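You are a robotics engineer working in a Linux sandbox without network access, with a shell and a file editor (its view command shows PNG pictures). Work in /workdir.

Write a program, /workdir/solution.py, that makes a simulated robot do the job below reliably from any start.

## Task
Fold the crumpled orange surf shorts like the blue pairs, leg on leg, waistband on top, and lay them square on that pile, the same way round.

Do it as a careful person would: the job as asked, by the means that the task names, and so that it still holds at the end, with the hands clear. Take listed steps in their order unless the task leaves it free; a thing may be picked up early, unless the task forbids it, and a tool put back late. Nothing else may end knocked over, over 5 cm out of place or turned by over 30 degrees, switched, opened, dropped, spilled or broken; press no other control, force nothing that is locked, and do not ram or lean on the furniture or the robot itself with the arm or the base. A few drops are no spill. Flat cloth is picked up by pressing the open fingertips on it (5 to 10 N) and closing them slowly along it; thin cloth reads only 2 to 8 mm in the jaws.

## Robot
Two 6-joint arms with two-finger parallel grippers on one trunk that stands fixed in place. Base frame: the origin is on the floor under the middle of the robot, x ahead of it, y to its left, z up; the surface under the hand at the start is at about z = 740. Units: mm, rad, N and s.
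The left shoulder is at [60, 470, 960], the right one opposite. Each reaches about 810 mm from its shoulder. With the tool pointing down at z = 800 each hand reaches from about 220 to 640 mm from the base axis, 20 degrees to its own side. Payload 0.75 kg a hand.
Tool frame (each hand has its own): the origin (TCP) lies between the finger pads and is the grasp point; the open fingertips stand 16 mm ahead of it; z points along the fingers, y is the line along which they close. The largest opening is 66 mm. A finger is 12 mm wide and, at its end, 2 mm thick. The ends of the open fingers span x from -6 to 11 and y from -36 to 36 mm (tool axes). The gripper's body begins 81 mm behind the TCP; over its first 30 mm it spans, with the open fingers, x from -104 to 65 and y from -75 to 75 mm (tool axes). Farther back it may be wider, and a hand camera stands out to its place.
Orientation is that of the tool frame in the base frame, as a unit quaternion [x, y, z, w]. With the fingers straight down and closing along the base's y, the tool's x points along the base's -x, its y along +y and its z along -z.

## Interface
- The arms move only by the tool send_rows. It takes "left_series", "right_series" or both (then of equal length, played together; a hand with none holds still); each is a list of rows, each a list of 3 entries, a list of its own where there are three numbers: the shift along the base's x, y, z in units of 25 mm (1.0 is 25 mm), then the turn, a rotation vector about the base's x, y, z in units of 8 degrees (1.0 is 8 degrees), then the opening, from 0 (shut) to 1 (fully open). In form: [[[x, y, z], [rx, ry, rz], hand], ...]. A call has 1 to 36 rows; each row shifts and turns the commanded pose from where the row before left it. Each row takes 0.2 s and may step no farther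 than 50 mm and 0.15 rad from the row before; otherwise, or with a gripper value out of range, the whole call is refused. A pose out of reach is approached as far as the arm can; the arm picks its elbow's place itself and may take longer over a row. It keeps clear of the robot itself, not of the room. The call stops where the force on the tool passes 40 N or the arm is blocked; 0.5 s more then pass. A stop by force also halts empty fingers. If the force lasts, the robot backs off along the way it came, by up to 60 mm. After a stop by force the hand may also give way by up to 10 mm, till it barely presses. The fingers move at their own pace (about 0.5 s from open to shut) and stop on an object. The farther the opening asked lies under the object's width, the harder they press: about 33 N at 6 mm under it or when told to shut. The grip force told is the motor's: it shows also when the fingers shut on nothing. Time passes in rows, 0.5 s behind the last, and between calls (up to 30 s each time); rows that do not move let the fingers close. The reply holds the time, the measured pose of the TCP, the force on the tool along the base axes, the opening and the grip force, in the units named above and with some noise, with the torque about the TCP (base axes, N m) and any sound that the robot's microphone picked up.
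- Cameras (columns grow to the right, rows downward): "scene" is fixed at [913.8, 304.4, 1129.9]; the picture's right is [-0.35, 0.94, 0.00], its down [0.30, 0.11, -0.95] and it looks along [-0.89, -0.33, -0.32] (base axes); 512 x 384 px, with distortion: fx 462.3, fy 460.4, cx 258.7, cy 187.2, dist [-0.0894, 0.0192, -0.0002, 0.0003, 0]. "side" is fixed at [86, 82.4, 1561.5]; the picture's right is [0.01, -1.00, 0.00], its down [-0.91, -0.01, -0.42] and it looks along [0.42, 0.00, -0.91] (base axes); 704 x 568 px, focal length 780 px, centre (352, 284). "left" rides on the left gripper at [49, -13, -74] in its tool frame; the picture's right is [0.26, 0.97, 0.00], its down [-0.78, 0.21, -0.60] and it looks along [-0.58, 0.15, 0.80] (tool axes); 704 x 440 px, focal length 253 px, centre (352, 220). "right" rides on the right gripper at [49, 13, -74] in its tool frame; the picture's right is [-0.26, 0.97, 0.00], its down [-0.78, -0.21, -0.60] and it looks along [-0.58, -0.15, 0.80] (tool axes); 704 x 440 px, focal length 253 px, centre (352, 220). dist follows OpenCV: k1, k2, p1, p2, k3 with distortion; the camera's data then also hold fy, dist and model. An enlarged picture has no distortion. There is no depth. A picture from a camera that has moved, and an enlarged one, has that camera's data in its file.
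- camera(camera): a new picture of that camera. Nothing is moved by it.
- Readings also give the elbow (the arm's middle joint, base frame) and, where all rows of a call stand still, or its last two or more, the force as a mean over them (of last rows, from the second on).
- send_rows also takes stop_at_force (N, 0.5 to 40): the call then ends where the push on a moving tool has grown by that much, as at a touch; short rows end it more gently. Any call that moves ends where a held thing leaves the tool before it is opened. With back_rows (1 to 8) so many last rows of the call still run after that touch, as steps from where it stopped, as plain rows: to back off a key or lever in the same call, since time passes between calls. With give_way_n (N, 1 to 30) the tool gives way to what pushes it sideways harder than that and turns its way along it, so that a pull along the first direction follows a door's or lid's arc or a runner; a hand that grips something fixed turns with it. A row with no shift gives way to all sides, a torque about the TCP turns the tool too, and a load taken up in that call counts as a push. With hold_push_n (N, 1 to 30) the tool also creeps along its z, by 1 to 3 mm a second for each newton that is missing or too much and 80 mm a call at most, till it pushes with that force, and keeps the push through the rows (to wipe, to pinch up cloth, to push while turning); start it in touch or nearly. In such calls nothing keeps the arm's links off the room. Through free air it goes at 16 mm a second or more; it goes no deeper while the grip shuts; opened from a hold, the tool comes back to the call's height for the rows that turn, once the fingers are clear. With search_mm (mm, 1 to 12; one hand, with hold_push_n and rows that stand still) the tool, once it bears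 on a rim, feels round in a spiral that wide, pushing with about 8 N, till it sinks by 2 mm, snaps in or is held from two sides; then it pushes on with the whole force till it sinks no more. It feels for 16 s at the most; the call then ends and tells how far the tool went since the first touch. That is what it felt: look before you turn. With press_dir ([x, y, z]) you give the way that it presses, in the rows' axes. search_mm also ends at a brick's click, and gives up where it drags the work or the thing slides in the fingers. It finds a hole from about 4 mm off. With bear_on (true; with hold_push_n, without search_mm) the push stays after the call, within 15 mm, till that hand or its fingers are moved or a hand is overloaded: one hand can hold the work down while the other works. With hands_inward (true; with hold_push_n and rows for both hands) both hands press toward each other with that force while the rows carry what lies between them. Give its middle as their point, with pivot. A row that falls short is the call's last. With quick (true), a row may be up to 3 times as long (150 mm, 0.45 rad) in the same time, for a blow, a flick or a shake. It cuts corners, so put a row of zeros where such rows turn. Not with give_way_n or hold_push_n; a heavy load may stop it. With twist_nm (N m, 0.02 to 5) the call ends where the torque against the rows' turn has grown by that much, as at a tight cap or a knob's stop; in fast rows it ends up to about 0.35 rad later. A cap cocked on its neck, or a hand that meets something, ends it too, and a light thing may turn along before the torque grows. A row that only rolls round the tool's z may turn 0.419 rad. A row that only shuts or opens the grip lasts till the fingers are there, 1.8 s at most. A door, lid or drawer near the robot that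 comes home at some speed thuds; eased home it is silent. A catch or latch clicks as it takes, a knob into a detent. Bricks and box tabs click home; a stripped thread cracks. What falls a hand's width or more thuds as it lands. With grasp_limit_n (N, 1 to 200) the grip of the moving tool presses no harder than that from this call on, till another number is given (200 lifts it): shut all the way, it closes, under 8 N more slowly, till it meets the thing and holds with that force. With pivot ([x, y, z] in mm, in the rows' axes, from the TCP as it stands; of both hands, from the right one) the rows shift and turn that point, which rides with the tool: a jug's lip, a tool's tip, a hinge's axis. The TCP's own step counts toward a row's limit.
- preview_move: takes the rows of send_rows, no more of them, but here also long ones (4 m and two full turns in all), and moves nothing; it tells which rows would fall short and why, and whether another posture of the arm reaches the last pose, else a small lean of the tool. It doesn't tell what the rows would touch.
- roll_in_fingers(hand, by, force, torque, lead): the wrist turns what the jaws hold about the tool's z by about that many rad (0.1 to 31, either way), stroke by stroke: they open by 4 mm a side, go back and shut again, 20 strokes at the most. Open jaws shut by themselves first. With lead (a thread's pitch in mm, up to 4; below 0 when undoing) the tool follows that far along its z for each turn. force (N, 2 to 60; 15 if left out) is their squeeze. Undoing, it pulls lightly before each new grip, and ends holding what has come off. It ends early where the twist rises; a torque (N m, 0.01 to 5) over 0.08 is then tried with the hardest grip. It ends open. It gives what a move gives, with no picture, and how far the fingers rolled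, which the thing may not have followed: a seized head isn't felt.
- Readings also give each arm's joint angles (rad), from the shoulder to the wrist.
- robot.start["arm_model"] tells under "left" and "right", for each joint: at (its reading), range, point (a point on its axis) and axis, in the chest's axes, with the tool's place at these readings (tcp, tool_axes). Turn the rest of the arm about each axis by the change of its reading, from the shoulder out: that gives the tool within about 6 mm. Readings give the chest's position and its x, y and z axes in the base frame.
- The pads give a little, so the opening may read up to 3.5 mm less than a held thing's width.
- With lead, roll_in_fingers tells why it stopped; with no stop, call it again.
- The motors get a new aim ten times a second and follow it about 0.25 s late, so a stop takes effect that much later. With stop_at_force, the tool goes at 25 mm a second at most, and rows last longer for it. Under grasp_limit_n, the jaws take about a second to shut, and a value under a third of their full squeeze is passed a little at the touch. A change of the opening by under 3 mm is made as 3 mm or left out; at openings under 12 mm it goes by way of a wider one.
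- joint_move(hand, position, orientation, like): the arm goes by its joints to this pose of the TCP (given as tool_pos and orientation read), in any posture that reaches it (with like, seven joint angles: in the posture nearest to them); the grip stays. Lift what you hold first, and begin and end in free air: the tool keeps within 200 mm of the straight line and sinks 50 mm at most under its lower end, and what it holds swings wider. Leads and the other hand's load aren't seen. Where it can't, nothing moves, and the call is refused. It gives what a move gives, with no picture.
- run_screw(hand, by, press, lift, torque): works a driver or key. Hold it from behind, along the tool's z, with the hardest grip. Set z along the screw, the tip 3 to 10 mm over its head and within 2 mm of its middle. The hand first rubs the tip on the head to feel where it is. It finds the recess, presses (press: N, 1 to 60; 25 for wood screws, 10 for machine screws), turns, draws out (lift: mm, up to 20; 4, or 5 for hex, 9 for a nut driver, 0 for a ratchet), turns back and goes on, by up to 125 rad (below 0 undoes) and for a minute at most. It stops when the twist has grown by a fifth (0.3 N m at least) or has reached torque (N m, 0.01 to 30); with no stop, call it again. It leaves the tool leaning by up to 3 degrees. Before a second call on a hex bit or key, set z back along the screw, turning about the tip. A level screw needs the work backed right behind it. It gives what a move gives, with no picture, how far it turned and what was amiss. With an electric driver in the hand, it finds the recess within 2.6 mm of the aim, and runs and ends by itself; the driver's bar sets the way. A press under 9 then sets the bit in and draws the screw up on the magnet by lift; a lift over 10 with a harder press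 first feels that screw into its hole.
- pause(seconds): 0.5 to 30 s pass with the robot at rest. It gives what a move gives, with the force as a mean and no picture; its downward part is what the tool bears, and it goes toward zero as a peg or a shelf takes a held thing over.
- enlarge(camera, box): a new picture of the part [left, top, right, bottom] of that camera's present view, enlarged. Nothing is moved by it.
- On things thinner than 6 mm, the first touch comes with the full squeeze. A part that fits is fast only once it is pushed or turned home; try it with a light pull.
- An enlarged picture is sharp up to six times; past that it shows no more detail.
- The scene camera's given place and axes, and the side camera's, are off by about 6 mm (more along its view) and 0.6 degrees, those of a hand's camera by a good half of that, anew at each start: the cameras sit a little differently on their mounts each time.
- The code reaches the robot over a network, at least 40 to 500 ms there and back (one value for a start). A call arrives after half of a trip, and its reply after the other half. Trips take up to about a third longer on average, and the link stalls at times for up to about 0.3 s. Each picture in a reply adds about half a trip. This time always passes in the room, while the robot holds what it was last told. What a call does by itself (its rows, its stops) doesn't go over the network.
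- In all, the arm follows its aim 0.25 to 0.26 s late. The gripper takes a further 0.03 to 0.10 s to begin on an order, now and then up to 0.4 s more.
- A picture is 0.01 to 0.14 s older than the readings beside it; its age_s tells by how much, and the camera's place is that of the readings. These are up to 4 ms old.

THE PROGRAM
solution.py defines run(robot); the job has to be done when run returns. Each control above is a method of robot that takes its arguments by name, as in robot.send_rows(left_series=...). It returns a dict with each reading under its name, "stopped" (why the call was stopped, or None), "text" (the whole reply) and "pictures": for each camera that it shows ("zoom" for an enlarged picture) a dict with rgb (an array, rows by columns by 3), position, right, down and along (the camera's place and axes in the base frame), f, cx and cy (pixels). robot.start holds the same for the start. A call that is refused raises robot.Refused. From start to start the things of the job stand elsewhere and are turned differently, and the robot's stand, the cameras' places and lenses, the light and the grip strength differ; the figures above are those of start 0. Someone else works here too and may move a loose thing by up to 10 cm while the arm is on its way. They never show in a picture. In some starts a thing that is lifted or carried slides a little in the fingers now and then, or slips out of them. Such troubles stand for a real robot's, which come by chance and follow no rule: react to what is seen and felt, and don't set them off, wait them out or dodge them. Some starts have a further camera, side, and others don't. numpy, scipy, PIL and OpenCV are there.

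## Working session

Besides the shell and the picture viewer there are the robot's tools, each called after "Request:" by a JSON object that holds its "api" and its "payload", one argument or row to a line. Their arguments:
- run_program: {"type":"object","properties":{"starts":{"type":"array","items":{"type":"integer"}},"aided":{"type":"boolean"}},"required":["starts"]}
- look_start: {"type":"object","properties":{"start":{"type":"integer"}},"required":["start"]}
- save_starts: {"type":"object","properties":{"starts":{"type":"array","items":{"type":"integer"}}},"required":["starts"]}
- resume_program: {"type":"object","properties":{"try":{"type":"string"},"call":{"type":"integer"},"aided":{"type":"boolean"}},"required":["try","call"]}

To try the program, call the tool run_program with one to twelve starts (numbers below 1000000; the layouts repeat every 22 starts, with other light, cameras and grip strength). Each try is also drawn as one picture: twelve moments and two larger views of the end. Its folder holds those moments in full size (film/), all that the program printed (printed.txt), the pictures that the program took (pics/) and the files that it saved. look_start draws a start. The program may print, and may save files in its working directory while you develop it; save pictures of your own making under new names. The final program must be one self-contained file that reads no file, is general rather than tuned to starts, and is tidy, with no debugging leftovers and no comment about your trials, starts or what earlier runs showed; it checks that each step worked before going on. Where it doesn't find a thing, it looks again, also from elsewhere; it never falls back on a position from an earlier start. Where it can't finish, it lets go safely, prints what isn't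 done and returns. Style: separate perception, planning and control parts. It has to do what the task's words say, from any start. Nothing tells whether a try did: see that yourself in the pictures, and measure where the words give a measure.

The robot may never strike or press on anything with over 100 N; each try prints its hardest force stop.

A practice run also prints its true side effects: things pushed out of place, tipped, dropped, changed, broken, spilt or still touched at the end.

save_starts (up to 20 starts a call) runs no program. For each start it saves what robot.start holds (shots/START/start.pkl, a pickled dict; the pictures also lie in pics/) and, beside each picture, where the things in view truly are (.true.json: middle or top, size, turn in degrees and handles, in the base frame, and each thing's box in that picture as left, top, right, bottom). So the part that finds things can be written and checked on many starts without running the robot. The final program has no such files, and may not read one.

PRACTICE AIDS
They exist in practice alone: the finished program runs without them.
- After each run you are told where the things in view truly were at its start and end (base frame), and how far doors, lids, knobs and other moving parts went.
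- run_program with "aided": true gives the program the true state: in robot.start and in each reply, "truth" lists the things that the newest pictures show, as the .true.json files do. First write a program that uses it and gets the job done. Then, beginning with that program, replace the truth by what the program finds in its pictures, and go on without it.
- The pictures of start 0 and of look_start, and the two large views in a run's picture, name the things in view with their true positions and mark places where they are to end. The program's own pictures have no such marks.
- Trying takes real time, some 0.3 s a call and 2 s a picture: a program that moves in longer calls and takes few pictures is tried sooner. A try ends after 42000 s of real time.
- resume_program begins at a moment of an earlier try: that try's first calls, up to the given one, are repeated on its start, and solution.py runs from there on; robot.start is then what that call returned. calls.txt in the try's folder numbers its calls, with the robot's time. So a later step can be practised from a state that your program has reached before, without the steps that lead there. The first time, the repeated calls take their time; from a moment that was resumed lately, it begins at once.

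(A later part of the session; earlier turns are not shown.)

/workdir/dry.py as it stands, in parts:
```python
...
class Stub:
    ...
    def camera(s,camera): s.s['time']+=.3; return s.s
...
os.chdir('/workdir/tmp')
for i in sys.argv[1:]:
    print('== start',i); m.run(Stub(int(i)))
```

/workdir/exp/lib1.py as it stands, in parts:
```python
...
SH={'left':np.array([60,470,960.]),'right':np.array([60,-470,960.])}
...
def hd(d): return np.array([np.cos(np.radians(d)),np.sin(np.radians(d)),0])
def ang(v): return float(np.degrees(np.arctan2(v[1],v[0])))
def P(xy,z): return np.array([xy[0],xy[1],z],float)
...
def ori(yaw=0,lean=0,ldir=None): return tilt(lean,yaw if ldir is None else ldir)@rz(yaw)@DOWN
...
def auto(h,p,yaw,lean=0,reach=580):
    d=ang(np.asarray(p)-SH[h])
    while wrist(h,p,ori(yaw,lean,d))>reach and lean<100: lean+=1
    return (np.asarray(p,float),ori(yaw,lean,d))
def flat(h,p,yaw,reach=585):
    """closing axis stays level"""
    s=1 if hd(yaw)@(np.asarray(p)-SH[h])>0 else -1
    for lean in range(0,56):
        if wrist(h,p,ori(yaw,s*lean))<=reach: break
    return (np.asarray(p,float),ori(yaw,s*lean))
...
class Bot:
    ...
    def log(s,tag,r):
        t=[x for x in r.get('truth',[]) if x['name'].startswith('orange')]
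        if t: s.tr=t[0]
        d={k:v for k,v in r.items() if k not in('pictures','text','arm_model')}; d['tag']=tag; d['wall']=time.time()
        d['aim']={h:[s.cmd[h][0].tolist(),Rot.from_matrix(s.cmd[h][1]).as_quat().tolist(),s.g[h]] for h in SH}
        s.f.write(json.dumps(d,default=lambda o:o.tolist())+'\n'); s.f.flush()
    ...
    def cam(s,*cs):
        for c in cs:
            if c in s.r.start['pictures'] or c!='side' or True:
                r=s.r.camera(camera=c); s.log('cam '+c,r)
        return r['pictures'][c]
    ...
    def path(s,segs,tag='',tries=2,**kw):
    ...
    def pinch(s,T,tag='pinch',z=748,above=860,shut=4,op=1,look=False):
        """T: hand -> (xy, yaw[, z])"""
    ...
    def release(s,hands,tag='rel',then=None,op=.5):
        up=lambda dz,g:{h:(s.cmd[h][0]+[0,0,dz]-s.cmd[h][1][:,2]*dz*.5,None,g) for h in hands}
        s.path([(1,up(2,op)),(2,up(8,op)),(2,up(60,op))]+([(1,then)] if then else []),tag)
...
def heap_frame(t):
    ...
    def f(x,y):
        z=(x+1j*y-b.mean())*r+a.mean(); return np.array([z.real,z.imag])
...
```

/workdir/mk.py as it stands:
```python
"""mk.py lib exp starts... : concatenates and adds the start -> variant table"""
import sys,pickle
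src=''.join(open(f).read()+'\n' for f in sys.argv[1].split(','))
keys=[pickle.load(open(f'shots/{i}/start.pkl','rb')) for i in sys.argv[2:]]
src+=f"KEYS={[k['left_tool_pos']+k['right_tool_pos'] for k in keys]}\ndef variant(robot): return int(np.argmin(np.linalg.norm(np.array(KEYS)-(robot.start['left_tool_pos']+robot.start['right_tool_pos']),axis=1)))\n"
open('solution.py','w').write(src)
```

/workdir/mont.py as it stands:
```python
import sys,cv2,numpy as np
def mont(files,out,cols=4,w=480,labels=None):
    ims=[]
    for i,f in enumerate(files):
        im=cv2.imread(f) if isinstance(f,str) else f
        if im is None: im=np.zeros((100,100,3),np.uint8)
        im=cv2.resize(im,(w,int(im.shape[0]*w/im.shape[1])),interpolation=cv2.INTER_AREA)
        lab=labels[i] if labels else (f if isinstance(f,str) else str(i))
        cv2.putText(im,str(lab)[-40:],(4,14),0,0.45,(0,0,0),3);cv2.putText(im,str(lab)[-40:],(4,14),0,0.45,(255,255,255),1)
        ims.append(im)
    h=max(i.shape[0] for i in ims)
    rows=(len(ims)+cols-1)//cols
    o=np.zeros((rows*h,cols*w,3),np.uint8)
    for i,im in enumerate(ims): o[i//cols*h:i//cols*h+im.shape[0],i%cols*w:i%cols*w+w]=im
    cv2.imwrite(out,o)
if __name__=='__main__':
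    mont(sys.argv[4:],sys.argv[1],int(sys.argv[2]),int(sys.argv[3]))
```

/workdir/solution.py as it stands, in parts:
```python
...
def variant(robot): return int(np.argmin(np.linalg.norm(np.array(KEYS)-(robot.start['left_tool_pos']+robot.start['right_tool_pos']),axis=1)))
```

```bash
cd /workdir && python mont.py tmp/m1.png 2 700 runs/007_start11/pics/009_side.png runs/007_start11/pics/010_scene.png runs/007_start11/pics/014_side.png runs/007_start11/pics/015_scene.png; python - <<'E'
import json
for l in open('/workdir/runs/007_start11/log.jsonl'):
    d=json.loads(l); t=[x for x in d.get('truth',[]) if x['name'].startswith('orange')]
    if t: print(d['tag'],d.get('time'),t[0]['own_corners'],t[0]['neck'],t[0]['lies_open'],d.get('left_tool_pos'),d.get('right_tool_pos'))
E
```

```text
start 0.0 [[505.0, 19.0, 741.0], [520.0, 143.0, 741.0], [514.0, 85.0, 753.0], [556.0, 48.0, 741.0]] [516.0, 198.0, 773.0] 0.24 [347.6, 233.3, 1066.9] [337.0, -103.8, 1019.7]
go 1.6 [[505.0, 19.0, 741.0], [520.0, 143.0, 741.0], [514.0, 85.0, 753.0], [556.0, 48.0, 741.0]] [516.0, 198.0, 773.0] 0.24 [498.9, 186.4, 896.7] [331.4, 67.1, 898.0]
pinch0 2.8 [[505.0, 19.0, 741.0], [520.0, 143.0, 741.0], [514.0, 85.0, 753.0], [556.0, 47.0, 741.0]] [516.0, 199.0, 763.0] 0.24 [502.6, 184.3, 793.4] [325.3, 70.0, 792.6]
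cam left None [[505.0, 19.0, 741.0], [520.0, 143.0, 741.0], [514.0, 85.0, 753.0], [556.0, 47.0, 741.0]] [516.0, 199.0, 763.0] 0.24 None None
cam right None [[505.0, 19.0, 741.0], [520.0, 143.0, 741.0], [514.0, 85.0, 752.0], [556.0, 47.0, 741.0]] [516.0, 199.0, 763.0] 0.24 None None
pinch 6.3 [[501.0, 27.0, 741.0], [525.0, 139.0, 741.0], [515.0, 85.0, 752.0], [553.0, 45.0, 741.0]] [507.0, 175.0, 761.0] 0.24 [501.9, 171.7, 769.4] [335.1, 68.2, 759.7]
up 7.7 [[480.0, 44.0, 741.0], [525.0, 140.0, 741.0], [510.0, 96.0, 755.0], [557.0, 63.0, 747.0]] [500.0, 187.0, 831.0] 0.23 [495.4, 183.9, 840.2] [329.6, 65.5, 839.5]
level 10.1 [[522.0, -73.0, 932.0], [597.0, 65.0, 786.0], [578.0, 239.0, 1014.0], [582.0, 352.0, 1031.0]] [526.0, 319.0, 1154.0] 0.17 [518.7, 316.9, 1163.1] [513.4, -55.3, 1162.7]
cam side None [[533.0, -71.0, 930.0], [568.0, 73.0, 772.0], [572.0, 242.0, 1013.0], [586.0, 352.0, 1034.0]] [525.0, 319.0, 1155.0] 0.17 None None
cam scene None [[512.0, -70.0, 931.0], [529.0, 92.0, 769.0], [568.0, 241.0, 1013.0], [583.0, 353.0, 1034.0]] [525.0, 319.0, 1156.0] 0.16 None None
lay 13.8 [[473.0, -68.0, 742.0], [532.0, 58.0, 741.0], [439.0, 321.0, 751.0], [462.0, 354.0, 769.0]] [307.0, 323.0, 774.0] 0.43 [301.4, 318.0, 782.9] [294.7, -56.5, 784.6]
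rel 16.8 [[473.0, -68.0, 742.0], [532.0, 58.0, 741.0], [439.0, 325.0, 750.0], [463.0, 358.0, 765.0]] [303.0, 352.0, 747.0] 0.45 [328.1, 449.1, 1078.2] [329.8, -299.0, 1075.6]
cam side None [[473.0, -68.0, 742.0], [532.0, 58.0, 741.0], [439.0, 325.0, 750.0], [463.0, 358.0, 765.0]] [303.0, 352.0, 747.0] 0.45 None None
cam scene None [[473.0, -68.0, 742.0], [532.0, 58.0, 741.0], [439.0, 325.0, 750.0], [463.0, 358.0, 765.0]] [303.0, 352.0, 747.0] 0.45 None None
cam left None [[473.0, -68.0, 742.0], [532.0, 58.0, 741.0], [439.0, 325.0, 750.0], [463.0, 358.0, 765.0]] [303.0, 352.0, 747.0] 0.45 None None
cam right None [[473.0, -68.0, 742.0], [532.0, 58.0, 741.0], [439.0, 325.0, 750.0], [463.0, 358.0, 765.0]] [303.0, 352.0, 747.0] 0.45 None None
```

View /workdir/tmp/m1.png

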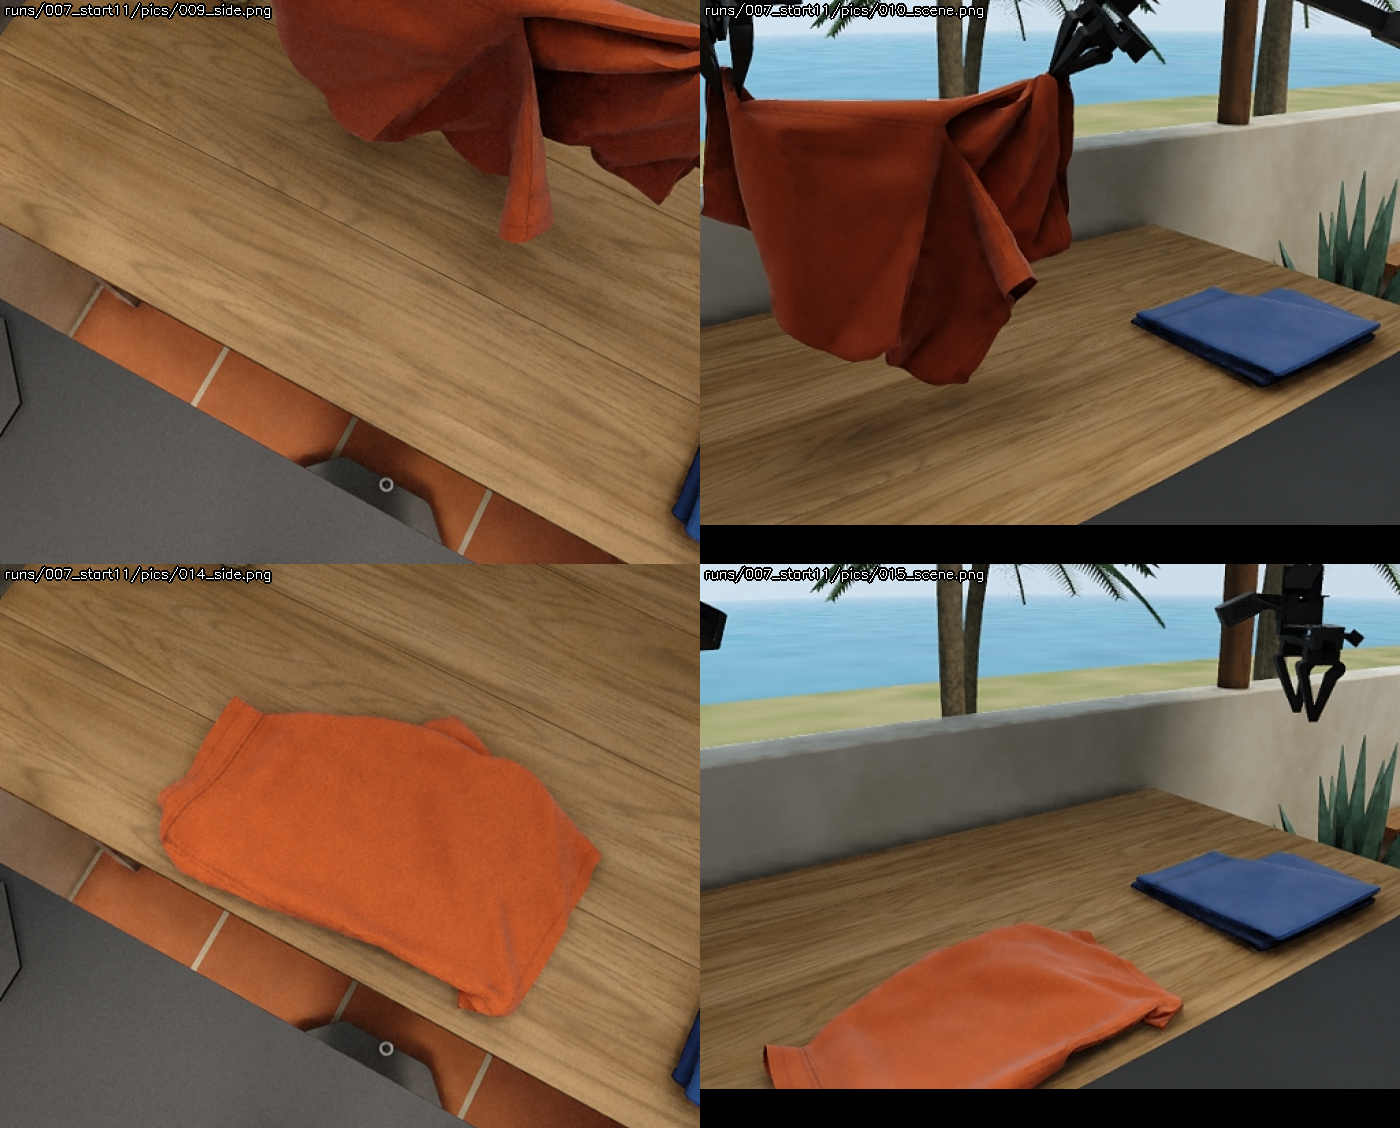

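```bash
cd /workdir && python mont.py tmp/m1.png 2 704 runs/007_start11/pics/016_left.png runs/007_start11/pics/017_right.png runs/007_start11/pics/003_left.png runs/007_start11/pics/004_right.png
```

```text
(no output)
```

View /workdir/tmp/m1.png

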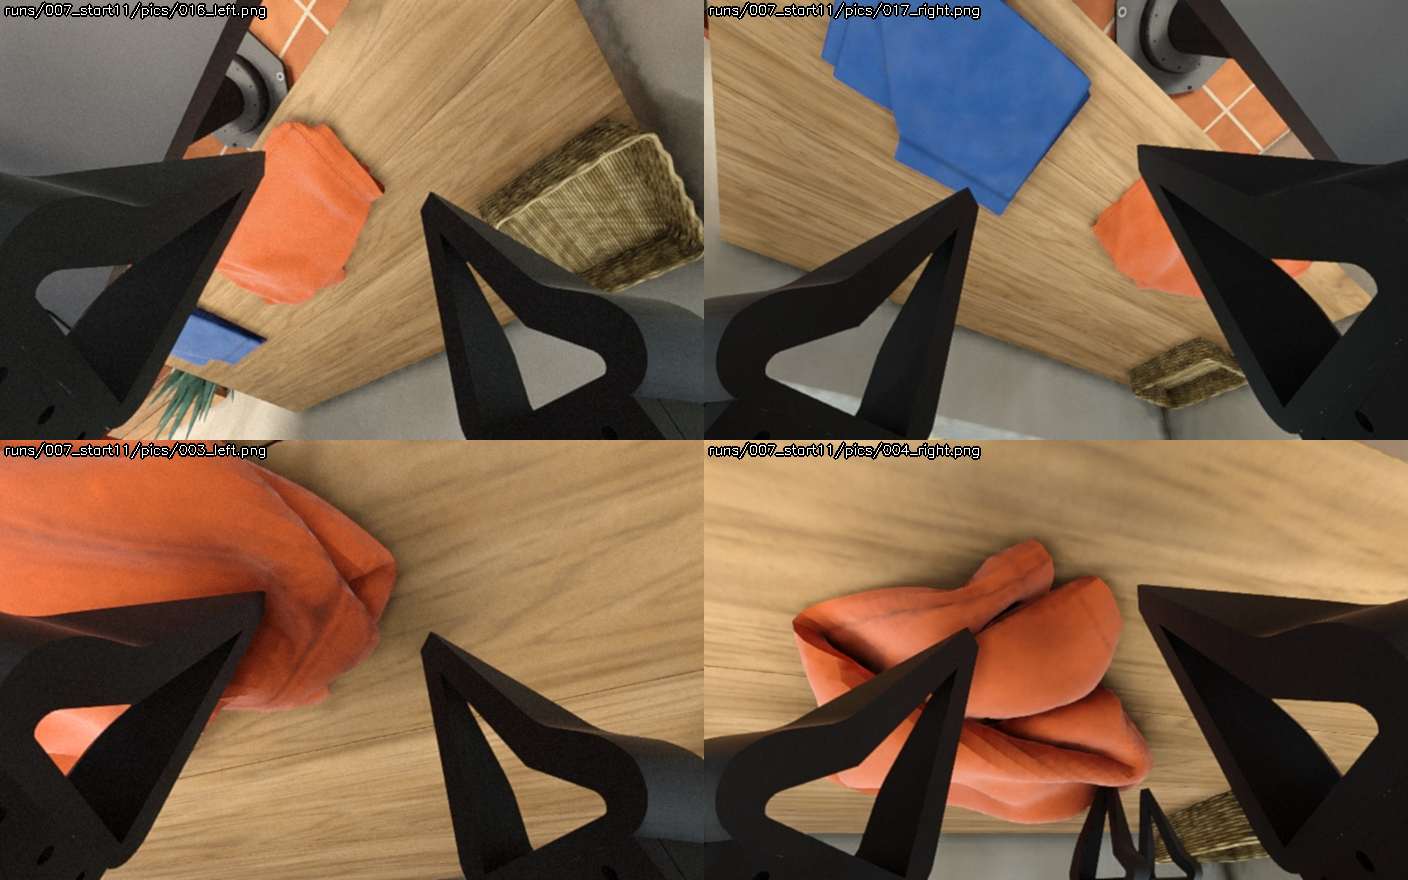

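```bash
cd /workdir && cat > exp/e4.py <<'E'
def U(v): v=np.asarray(v,float); return v/np.linalg.norm(v)
def T2(b):
    c=np.array(b.tr['own_corners'],float); return c[0],c[1],c[2],c[3],np.array(b.tr['neck'],float)
def two(mid,phi,d,yl,yr,tilt=0,ml=0,mr=0,reach=580):
    """hands d apart on heading phi (right->left); yaws are given for phi=90"""
    v=hd(phi)*np.cos(np.radians(tilt))+[0,0,np.sin(np.radians(tilt))]; m=np.array(mid,float)
    return {L:auto(L,m+v*d/2,yl+phi-90,ml,reach),Rr:auto(Rr,m-v*d/2,yr+phi-90,mr,reach)}
LOOK={L:(np.array([400,250,1120.]),ori(-80,8,-40),1),Rr:(np.array([380,-130,1120.]),ori(80,20,45),1)}
def look(b,hands,op=.5):
    b.release(hands,then=LOOK,op=op); b.cam('side','scene',L,Rr)
def r1(b,f,a,pt,yaw,z=748,d=400,F=False,npt=(440,248)):
    n=f(*npt); c=f(*pt)
    b.path([(1,{L:flat(L,P(n,900),a-12),Rr:flat(Rr,P(c,900),a+yaw)})],'go')
    b.pinch({L:(n,a-12,750),Rr:(c,a+yaw,z)},look=True)
    yr=min(yaw+40,85)
    S=[(4,{L:auto(L,P(n,860),a-12),Rr:auto(Rr,P(c,860),a+yaw)})]
    if not F:
        b.path(S+[(1,two([560,100,1170],90,d,-10,yr)),(3,two([670,100,1100],90,d,-10,yr))],'level'); b.cam('scene')
        b.path([(3,two([620,110,1000],90,d,-10,yr)),(7,two([390,130,830],90,d,-10,yr)),(4,two([310,130,772],90,d,-10,yr))],'lay')
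        look(b,[L,Rr])
    else:
        b.path(S+[(1,two([520,-40,1190],80,d,-10,yr)),(3,two([620,-90,1120],80,d,-10,yr))],'level'); b.cam('scene')
        e=two([295,-87,785],80,d,-10,yr,tilt=-4)
        b.path([(3,two([570,-100,1010],80,d,-10,yr)),(7,two([380,-95,845],80,d,-10,yr)),(4,e)],'lay')
        b.release([Rr],then={Rr:auto(Rr,[450,-60,1000],70)+(1,)}); b.cam('side','scene',Rr)
def seam(b,tilt,op=.7):
    O0,O1,W2,W3,N=T2(b); W,O=W3,O0
    u=U(P(W-O,0)); phi=ang(u); out=hd(phi-90)
    w=W-u*30-out*13; o=O+u*30-out*13; d=np.linalg.norm((w-o)[:2])-10
    b.pinch({L:(w[:2],phi-90,747),Rr:(o[:2],phi-90,747)},look=True,op=op)
    t=lambda x,z,k=0,y=115:two([x,y,z],90,d,-20,20,tilt=k)
    b.path([(4,{L:auto(L,P(w,860),phi-90),Rr:auto(Rr,P(o,860),phi-90)}),(1,t(450,1290,tilt,70)),(4,t(570,1280,tilt,70))],'up'); b.cam('scene','side')
    b.path([(3,t(540,1190,tilt*.7,90)),(4,t(440,1090,tilt*.2)),(5,t(300,1010))],'drag'); b.cam('scene','side',L,Rr)
    O0,O1,W2,W3,N=T2(b); print('far',W2,O1,N)
    if not(W2[2]<760 and 420<W2[0]<620): W2=np.array([500,350,741.])
    if not(O1[2]<760 and 500<O1[0]<700): O1=np.array([590,-110,741.])
    u=U(P(W2-O1,0)); phi=ang(u); out=hd(phi-90); m=(W2+O1)/2-out*18
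    b.path([(4,two(P(m-out*110,920),(phi+90)/2,d,-10,10)),(4,two(P(m-out*20,820),phi,d,0,0)),(3,two(P(m,772),phi,d,0,0))],'over')
    look(b,[L,Rr])
def half(b,mode):
    O0,O1,W2,W3,N=T2(b); W=min((W2,W3),key=lambda w:np.linalg.norm(w-N)); v=hd(ang((W2+W3)/2-N)); u=hd(ang(v)-90)
    w=W-v*28; w=w+u*(max((W2-w)@u,(W3-w)@u)+14); print('half',N,W2,W3,w)
    b.pinch({Rr:(w[:2],ang(v)+75,746)},look=True,op=.7)
    n=b.cmd[L][0]; d=np.linalg.norm((n-w)[:2])+5; phi=ang(n-w)
    t=lambda x,z,y=80,p=90:two([x,y,z],p,d,-90,0,tilt=-6,ml=35,mr=35)
    m=(n+w)/2
    b.path([(4,t(m[0],880,m[1],phi)),(1,t(400,1130,40,125)),(1,t(400,1270,40)),(2,{})],'up'); b.cam('scene','side')
    if mode=='comb':
        b.path([(5,t(190,1250)),(5,t(190,1020))],'gap'); b.cam('scene','side')
        b.path([(7,t(400,880)),(6,t(560,800)),(3,t(600,775))],'comb')
    else:
        b.path([(5,t(570,1250)),(4,t(500,1130)),(5,t(310,1010))],'drag'); b.cam('scene','side')
        b.path([(4,t(440,930)),(4,t(540,830)),(3,t(575,780))],'over')
    look(b,[L,Rr])
def frame(b,waist_only=False):
    O0,O1,W2,W3,N=T2(b); W=(W2+W3)/2
    a=ang(W-N)+90 if waist_only else ang(O0-N)+180-30.5
    return N,hd(a),hd(a-90),a
def pile(b):
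    t=max([x for x in b.r.start['truth']+b.seen if 'blue' in x['name']],key=lambda x:x['centre'][2]); return np.array(t['centre'],float)
def place(b,mode,waist_only=False,packet=False):
    N,e,v,a=frame(b,waist_only); k=262 if packet else 278
    l=N-e*k+v*22; r=N-e*k+v*262; d=240; print('fold',l,r,a)
    z=750 if packet else 747
    b.pinch({L:(l[:2],a-90,z),Rr:(r[:2],a+90 if a<45 else a-90,z)},look=True)
    yr=90 if a<45 else -90
    c=pile(b)+[-139,158-22,0]; rad=min(np.linalg.norm((c-SH[L])[:2]),765); a0=ang(c-SH[L])
    need=max(0,a0+90) if rad>740 else max(0,a0+90-(740-rad)*.25)
    def at(s,z,psi):
        p=SH[L]+hd(a0)*rad+hd(need+np.degrees(s/765/2))*s
        return two(P(p-hd(psi+90)*d/2,z),psi+90,d,-90,yr,reach=592)
    h0=need+11; H={'const':(h0,h0,h0,h0),'turn':(h0+8,h0,h0*.5,h0*.2),'shear':(0,0,0,0)}[mode]
    m=(l+r)/2
    b.path([(5,two(P(m+e*30,900),a+90,d,-90,yr)),(4,two(P(m+e*40,1090),a+90,d,-90,yr)),(1,at(310,1100,H[0])),(3,{})],'carry'); b.cam('scene','side')
    b.path([(3,at(270,1020,H[1])),(5,at(140,910,H[2])),(5,at(30,825,H[3])),(3,at(0,805,H[3])),(3,at(0,805,0))],'lay')
    final(b,[L,Rr])
def final(b,hands):
    b.release(hands,then={L:LOOK[L],Rr:(np.array([440,-380,1100.]),ori(60,0),1)}); b.cam('side','scene',Rr)
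    print('END',pile(b),T2(b))
def slide(b):
    N,e,v,a=frame(b,True); g=N-e*170+v*235; c=pile(b); print('slide',g,a)
    b.pinch({Rr:(g[:2],a,750)},look=True)
    q=c+[139-170,158-235,0]
    b.path([(3,{Rr:auto(Rr,P(g,830)-v*20,a)}),(3,{Rr:auto(Rr,[q[0],g[1]-60,850],0)}),(12,{Rr:auto(Rr,P(q,835)+[0,50,0],0)}),(4,{Rr:auto(Rr,P(q,800),0)})],'slide')
    final(b,[Rr])
def waist(b):
    O0,O1,W2,W3,N=T2(b); v=hd(ang(W3-N)); u=hd(ang(v)-90)
    b.release([L],then={L:auto(L,[330,250,950],-60)+(1,)})
    w=W3-v*12+u*26; b.pinch({Rr:(w[:2],ang(v),747)},look=True,op=.6)
    b.path([(3,{Rr:auto(Rr,P(w,850),0)}),(6,{Rr:auto(Rr,[300,-60,900],0,30)})],'open'); b.cam('side','scene',Rr)
    O0,O1,W2,W3,N=T2(b); v=hd(ang(W2-N)); w=W2-v*14+hd(ang(v)-90)*26
    b.pinch({L:(w[:2],ang(v),747)},look=True,op=.6)
    t=lambda x,z:two([x,80,z],90,330,0,0)
    b.path([(3,{L:auto(L,P(w,860),0)}),(1,t(420,1280)),(2,{})],'up'); b.cam('scene','side')
    b.path([(4,t(640,1230)),(4,t(600,1100)),(8,t(380,850)),(4,t(300,775))],'lay')
    look(b,[L,Rr])
def run(robot):
    b=Bot(robot); f,a=heap_frame(b.tr); k=variant(robot); print('variant',k)
    b.seen=[]; A=((312,88),45); B=((308,66),0); C=((322,66),-15,746)
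    if not any('blue' in x['name'] for x in robot.start['truth']): b.seen=robot.camera(camera='scene')['truth']
    if k==0: r1(b,f,a,*A); seam(b,0); place(b,'turn')
    if k==1: r1(b,f,a,*A); seam(b,22); place(b,'const')
    if k==2: r1(b,f,a,*A,npt=(452,243)); seam(b,-12,1); place(b,'shear')
    if k==3: r1(b,f,a,*B); place(b,'turn')
    if k==4: r1(b,f,a,*C); place(b,'const')
    if k==5: r1(b,f,a,(388,8),0,748,250); place(b,'shear')
    if k==6: r1(b,f,a,*A,F=True); half(b,'comb'); place(b,'turn',True)
    if k==7: r1(b,f,a,*B,F=True); half(b,'comb'); place(b,'const',True)
    if k==8: r1(b,f,a,*A,F=True); half(b,'fold'); slide(b)
    if k==9: r1(b,f,a,*B,F=True); half(b,'fold'); place(b,'turn',True,True)
    if k==10: r1(b,f,a,*A,F=True); waist(b)
    if k==11: r1(b,f,a,*C,F=True); half(b,'fold'); slide(b)
E
python mk.py exp/lib1.py,exp/e4.py 0 15 17 14 21 13 3 7 12 11 16 19
cat > dry2.py <<'E'
"""dry run with truth that follows a plausible course"""
import re
src=open('dry.py').read()
src=src.replace("for i in sys.argv[1:]:","""
_look=m.look; _half=m.half; _waist=m.waist; _seam=m.seam; _place=m.place; _slide=m.slide
def setT(b,O0,O1,W2,W3,N):
    for d in (b.r.s,b.r.start):
        for t in d['truth']:
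            if 'orange' in t['name']: t['own_corners']=[O0+[741],O1+[741],W2+[741],W3+[741]]; t['neck']=N+[741]; b.tr=t
def seam(b,*a): setT(b,[520,-100],[560,-100],[470,335],[490,350],[305,350]); _seam(b,*a)
def half(b,*a): setT(b,[520,-300],[560,-300],[480,90],[500,100],[325,130]); _half(b,*a)
def waist(b,*a): setT(b,[520,-300],[560,-300],[480,90],[500,100],[325,130]); _waist(b,*a)
def place(b,mode,w=False,p=False):
    setT(b,[200,-100],[200,-100],[610,-10],[610,-10],[610,170]) if w else setT(b,[580,-110],[580,-110],[490,350],[490,350],[305,350]); _place(b,mode,w,p)
def slide(b): setT(b,[200,-100],[200,-100],[590,-10],[590,-10],[590,170]); _slide(b)
m.seam,m.half,m.waist,m.place,m.slide=seam,half,waist,place,slide
for i in sys.argv[1:]:""")
exec(src)
E
python dry2.py 0 15 17 14 21 13 3 7 12 11 16 19 | grep -E "==|PLAN|LOW|rel t|Error" | awk '/rel t/{l=$0;next}{if(/==/&&l)print l; print}END{print l}'
```

```text
== start 0
  PLAN pinch0 right reach 639 q4 -57.0 -4.0 q5 46.0 72.0 q6 -87.0 23.0
  PLAN pinch right reach 645 q4 -55.0 -54.0 q5 58.0 59.0 q6 -80.0 -78.0
  PLAN carry right reach 628 q4 -180.0 180.0 q5 3.0 58.0 q6 -143.0 158.0
  PLAN lay left reach 592 q4 -1.0 0.0 q5 10.0 20.0 q6 -18.0 -6.0
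  PLAN rel left reach 591 q4 -9.0 0.0 q5 7.0 94.0 q6 -47.0 -18.0
rel t=66.8 n=24 dt=5.5 op=66.0,66.0
== start 15
  PLAN pinch0 right reach 639 q4 -57.0 -4.0 q5 46.0 72.0 q6 -87.0 23.0
  PLAN pinch right reach 645 q4 -55.0 -54.0 q5 58.0 59.0 q6 -80.0 -78.0
  PLAN carry right reach 628 q4 -172.0 180.0 q5 3.0 68.0 q6 -124.0 179.0
  PLAN lay left reach 592 q4 -0.0 1.0 q5 10.0 20.0 q6 -18.0 11.0
  PLAN rel left reach 591 q4 -9.0 0.0 q5 7.0 94.0 q6 -47.0 -18.0
rel t=66.8 n=24 dt=5.5 op=66.0,66.0
== start 17
  PLAN pinch0 right reach 639 q4 -57.0 -4.0 q5 46.0 72.0 q6 -87.0 23.0
  PLAN pinch right reach 645 q4 -55.0 -54.0 q5 58.0 59.0 q6 -80.0 -78.0
  PLAN carry right reach 628 q4 -164.0 180.0 q5 3.0 93.0 q6 -167.0 170.0
rel t=67.2 n=24 dt=5.5 op=66.0,66.0
== start 14
  PLAN go right reach 649 q4 -55.0 -8.0 q5 89.0 101.0 q6 -93.0 -67.0
  PLAN pinch0 right reach 676 q4 -55.0 -53.0 q5 95.0 106.0 q6 -102.0 -96.0
  PLAN pinch right reach 658 q4 -54.0 -54.0 q5 93.0 95.0 q6 -105.0 -103.0
  PLAN level right reach 640 q4 -47.0 0.0 q5 30.0 90.0 q6 -103.0 9.0
  PLAN pinch0 right reach 639 q4 -57.0 -4.0 q5 46.0 72.0 q6 -87.0 23.0
  PLAN pinch right reach 645 q4 -55.0 -54.0 q5 58.0 59.0 q6 -80.0 -78.0
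rel t=19.8 n=14 dt=3.5 op=66.0,66.0Traceback (most recent call last):
  File "/workdir/dry2.py", line 18, in <module>
    exec(src)
    ~~~~^^^^^
  File "<string>", line 38, in <module>
  File "/workdir/solution.py", line 212, in run
    if k==3: r1(b,f,a,*B); place(b,'turn')
                           ~~~~~^^^^^^^^^^
  File "<string>", line 34, in place
  File "/workdir/solution.py", line 175, in place
    c=pile(b)+[-139,158-22,0]; rad=min(np.linalg.norm((c-SH[L])[:2]),765); a0=ang(c-SH[L])
      ~~~~^^^
  File "/workdir/solution.py", line 168, in pile
    t=max([x for x in b.r.start['truth']+b.seen if 'blue' in x['name']],key=lambda x:x['centre'][2]); return np.array(t['centre'],float)
ValueError: max() iterable argument is empty
```

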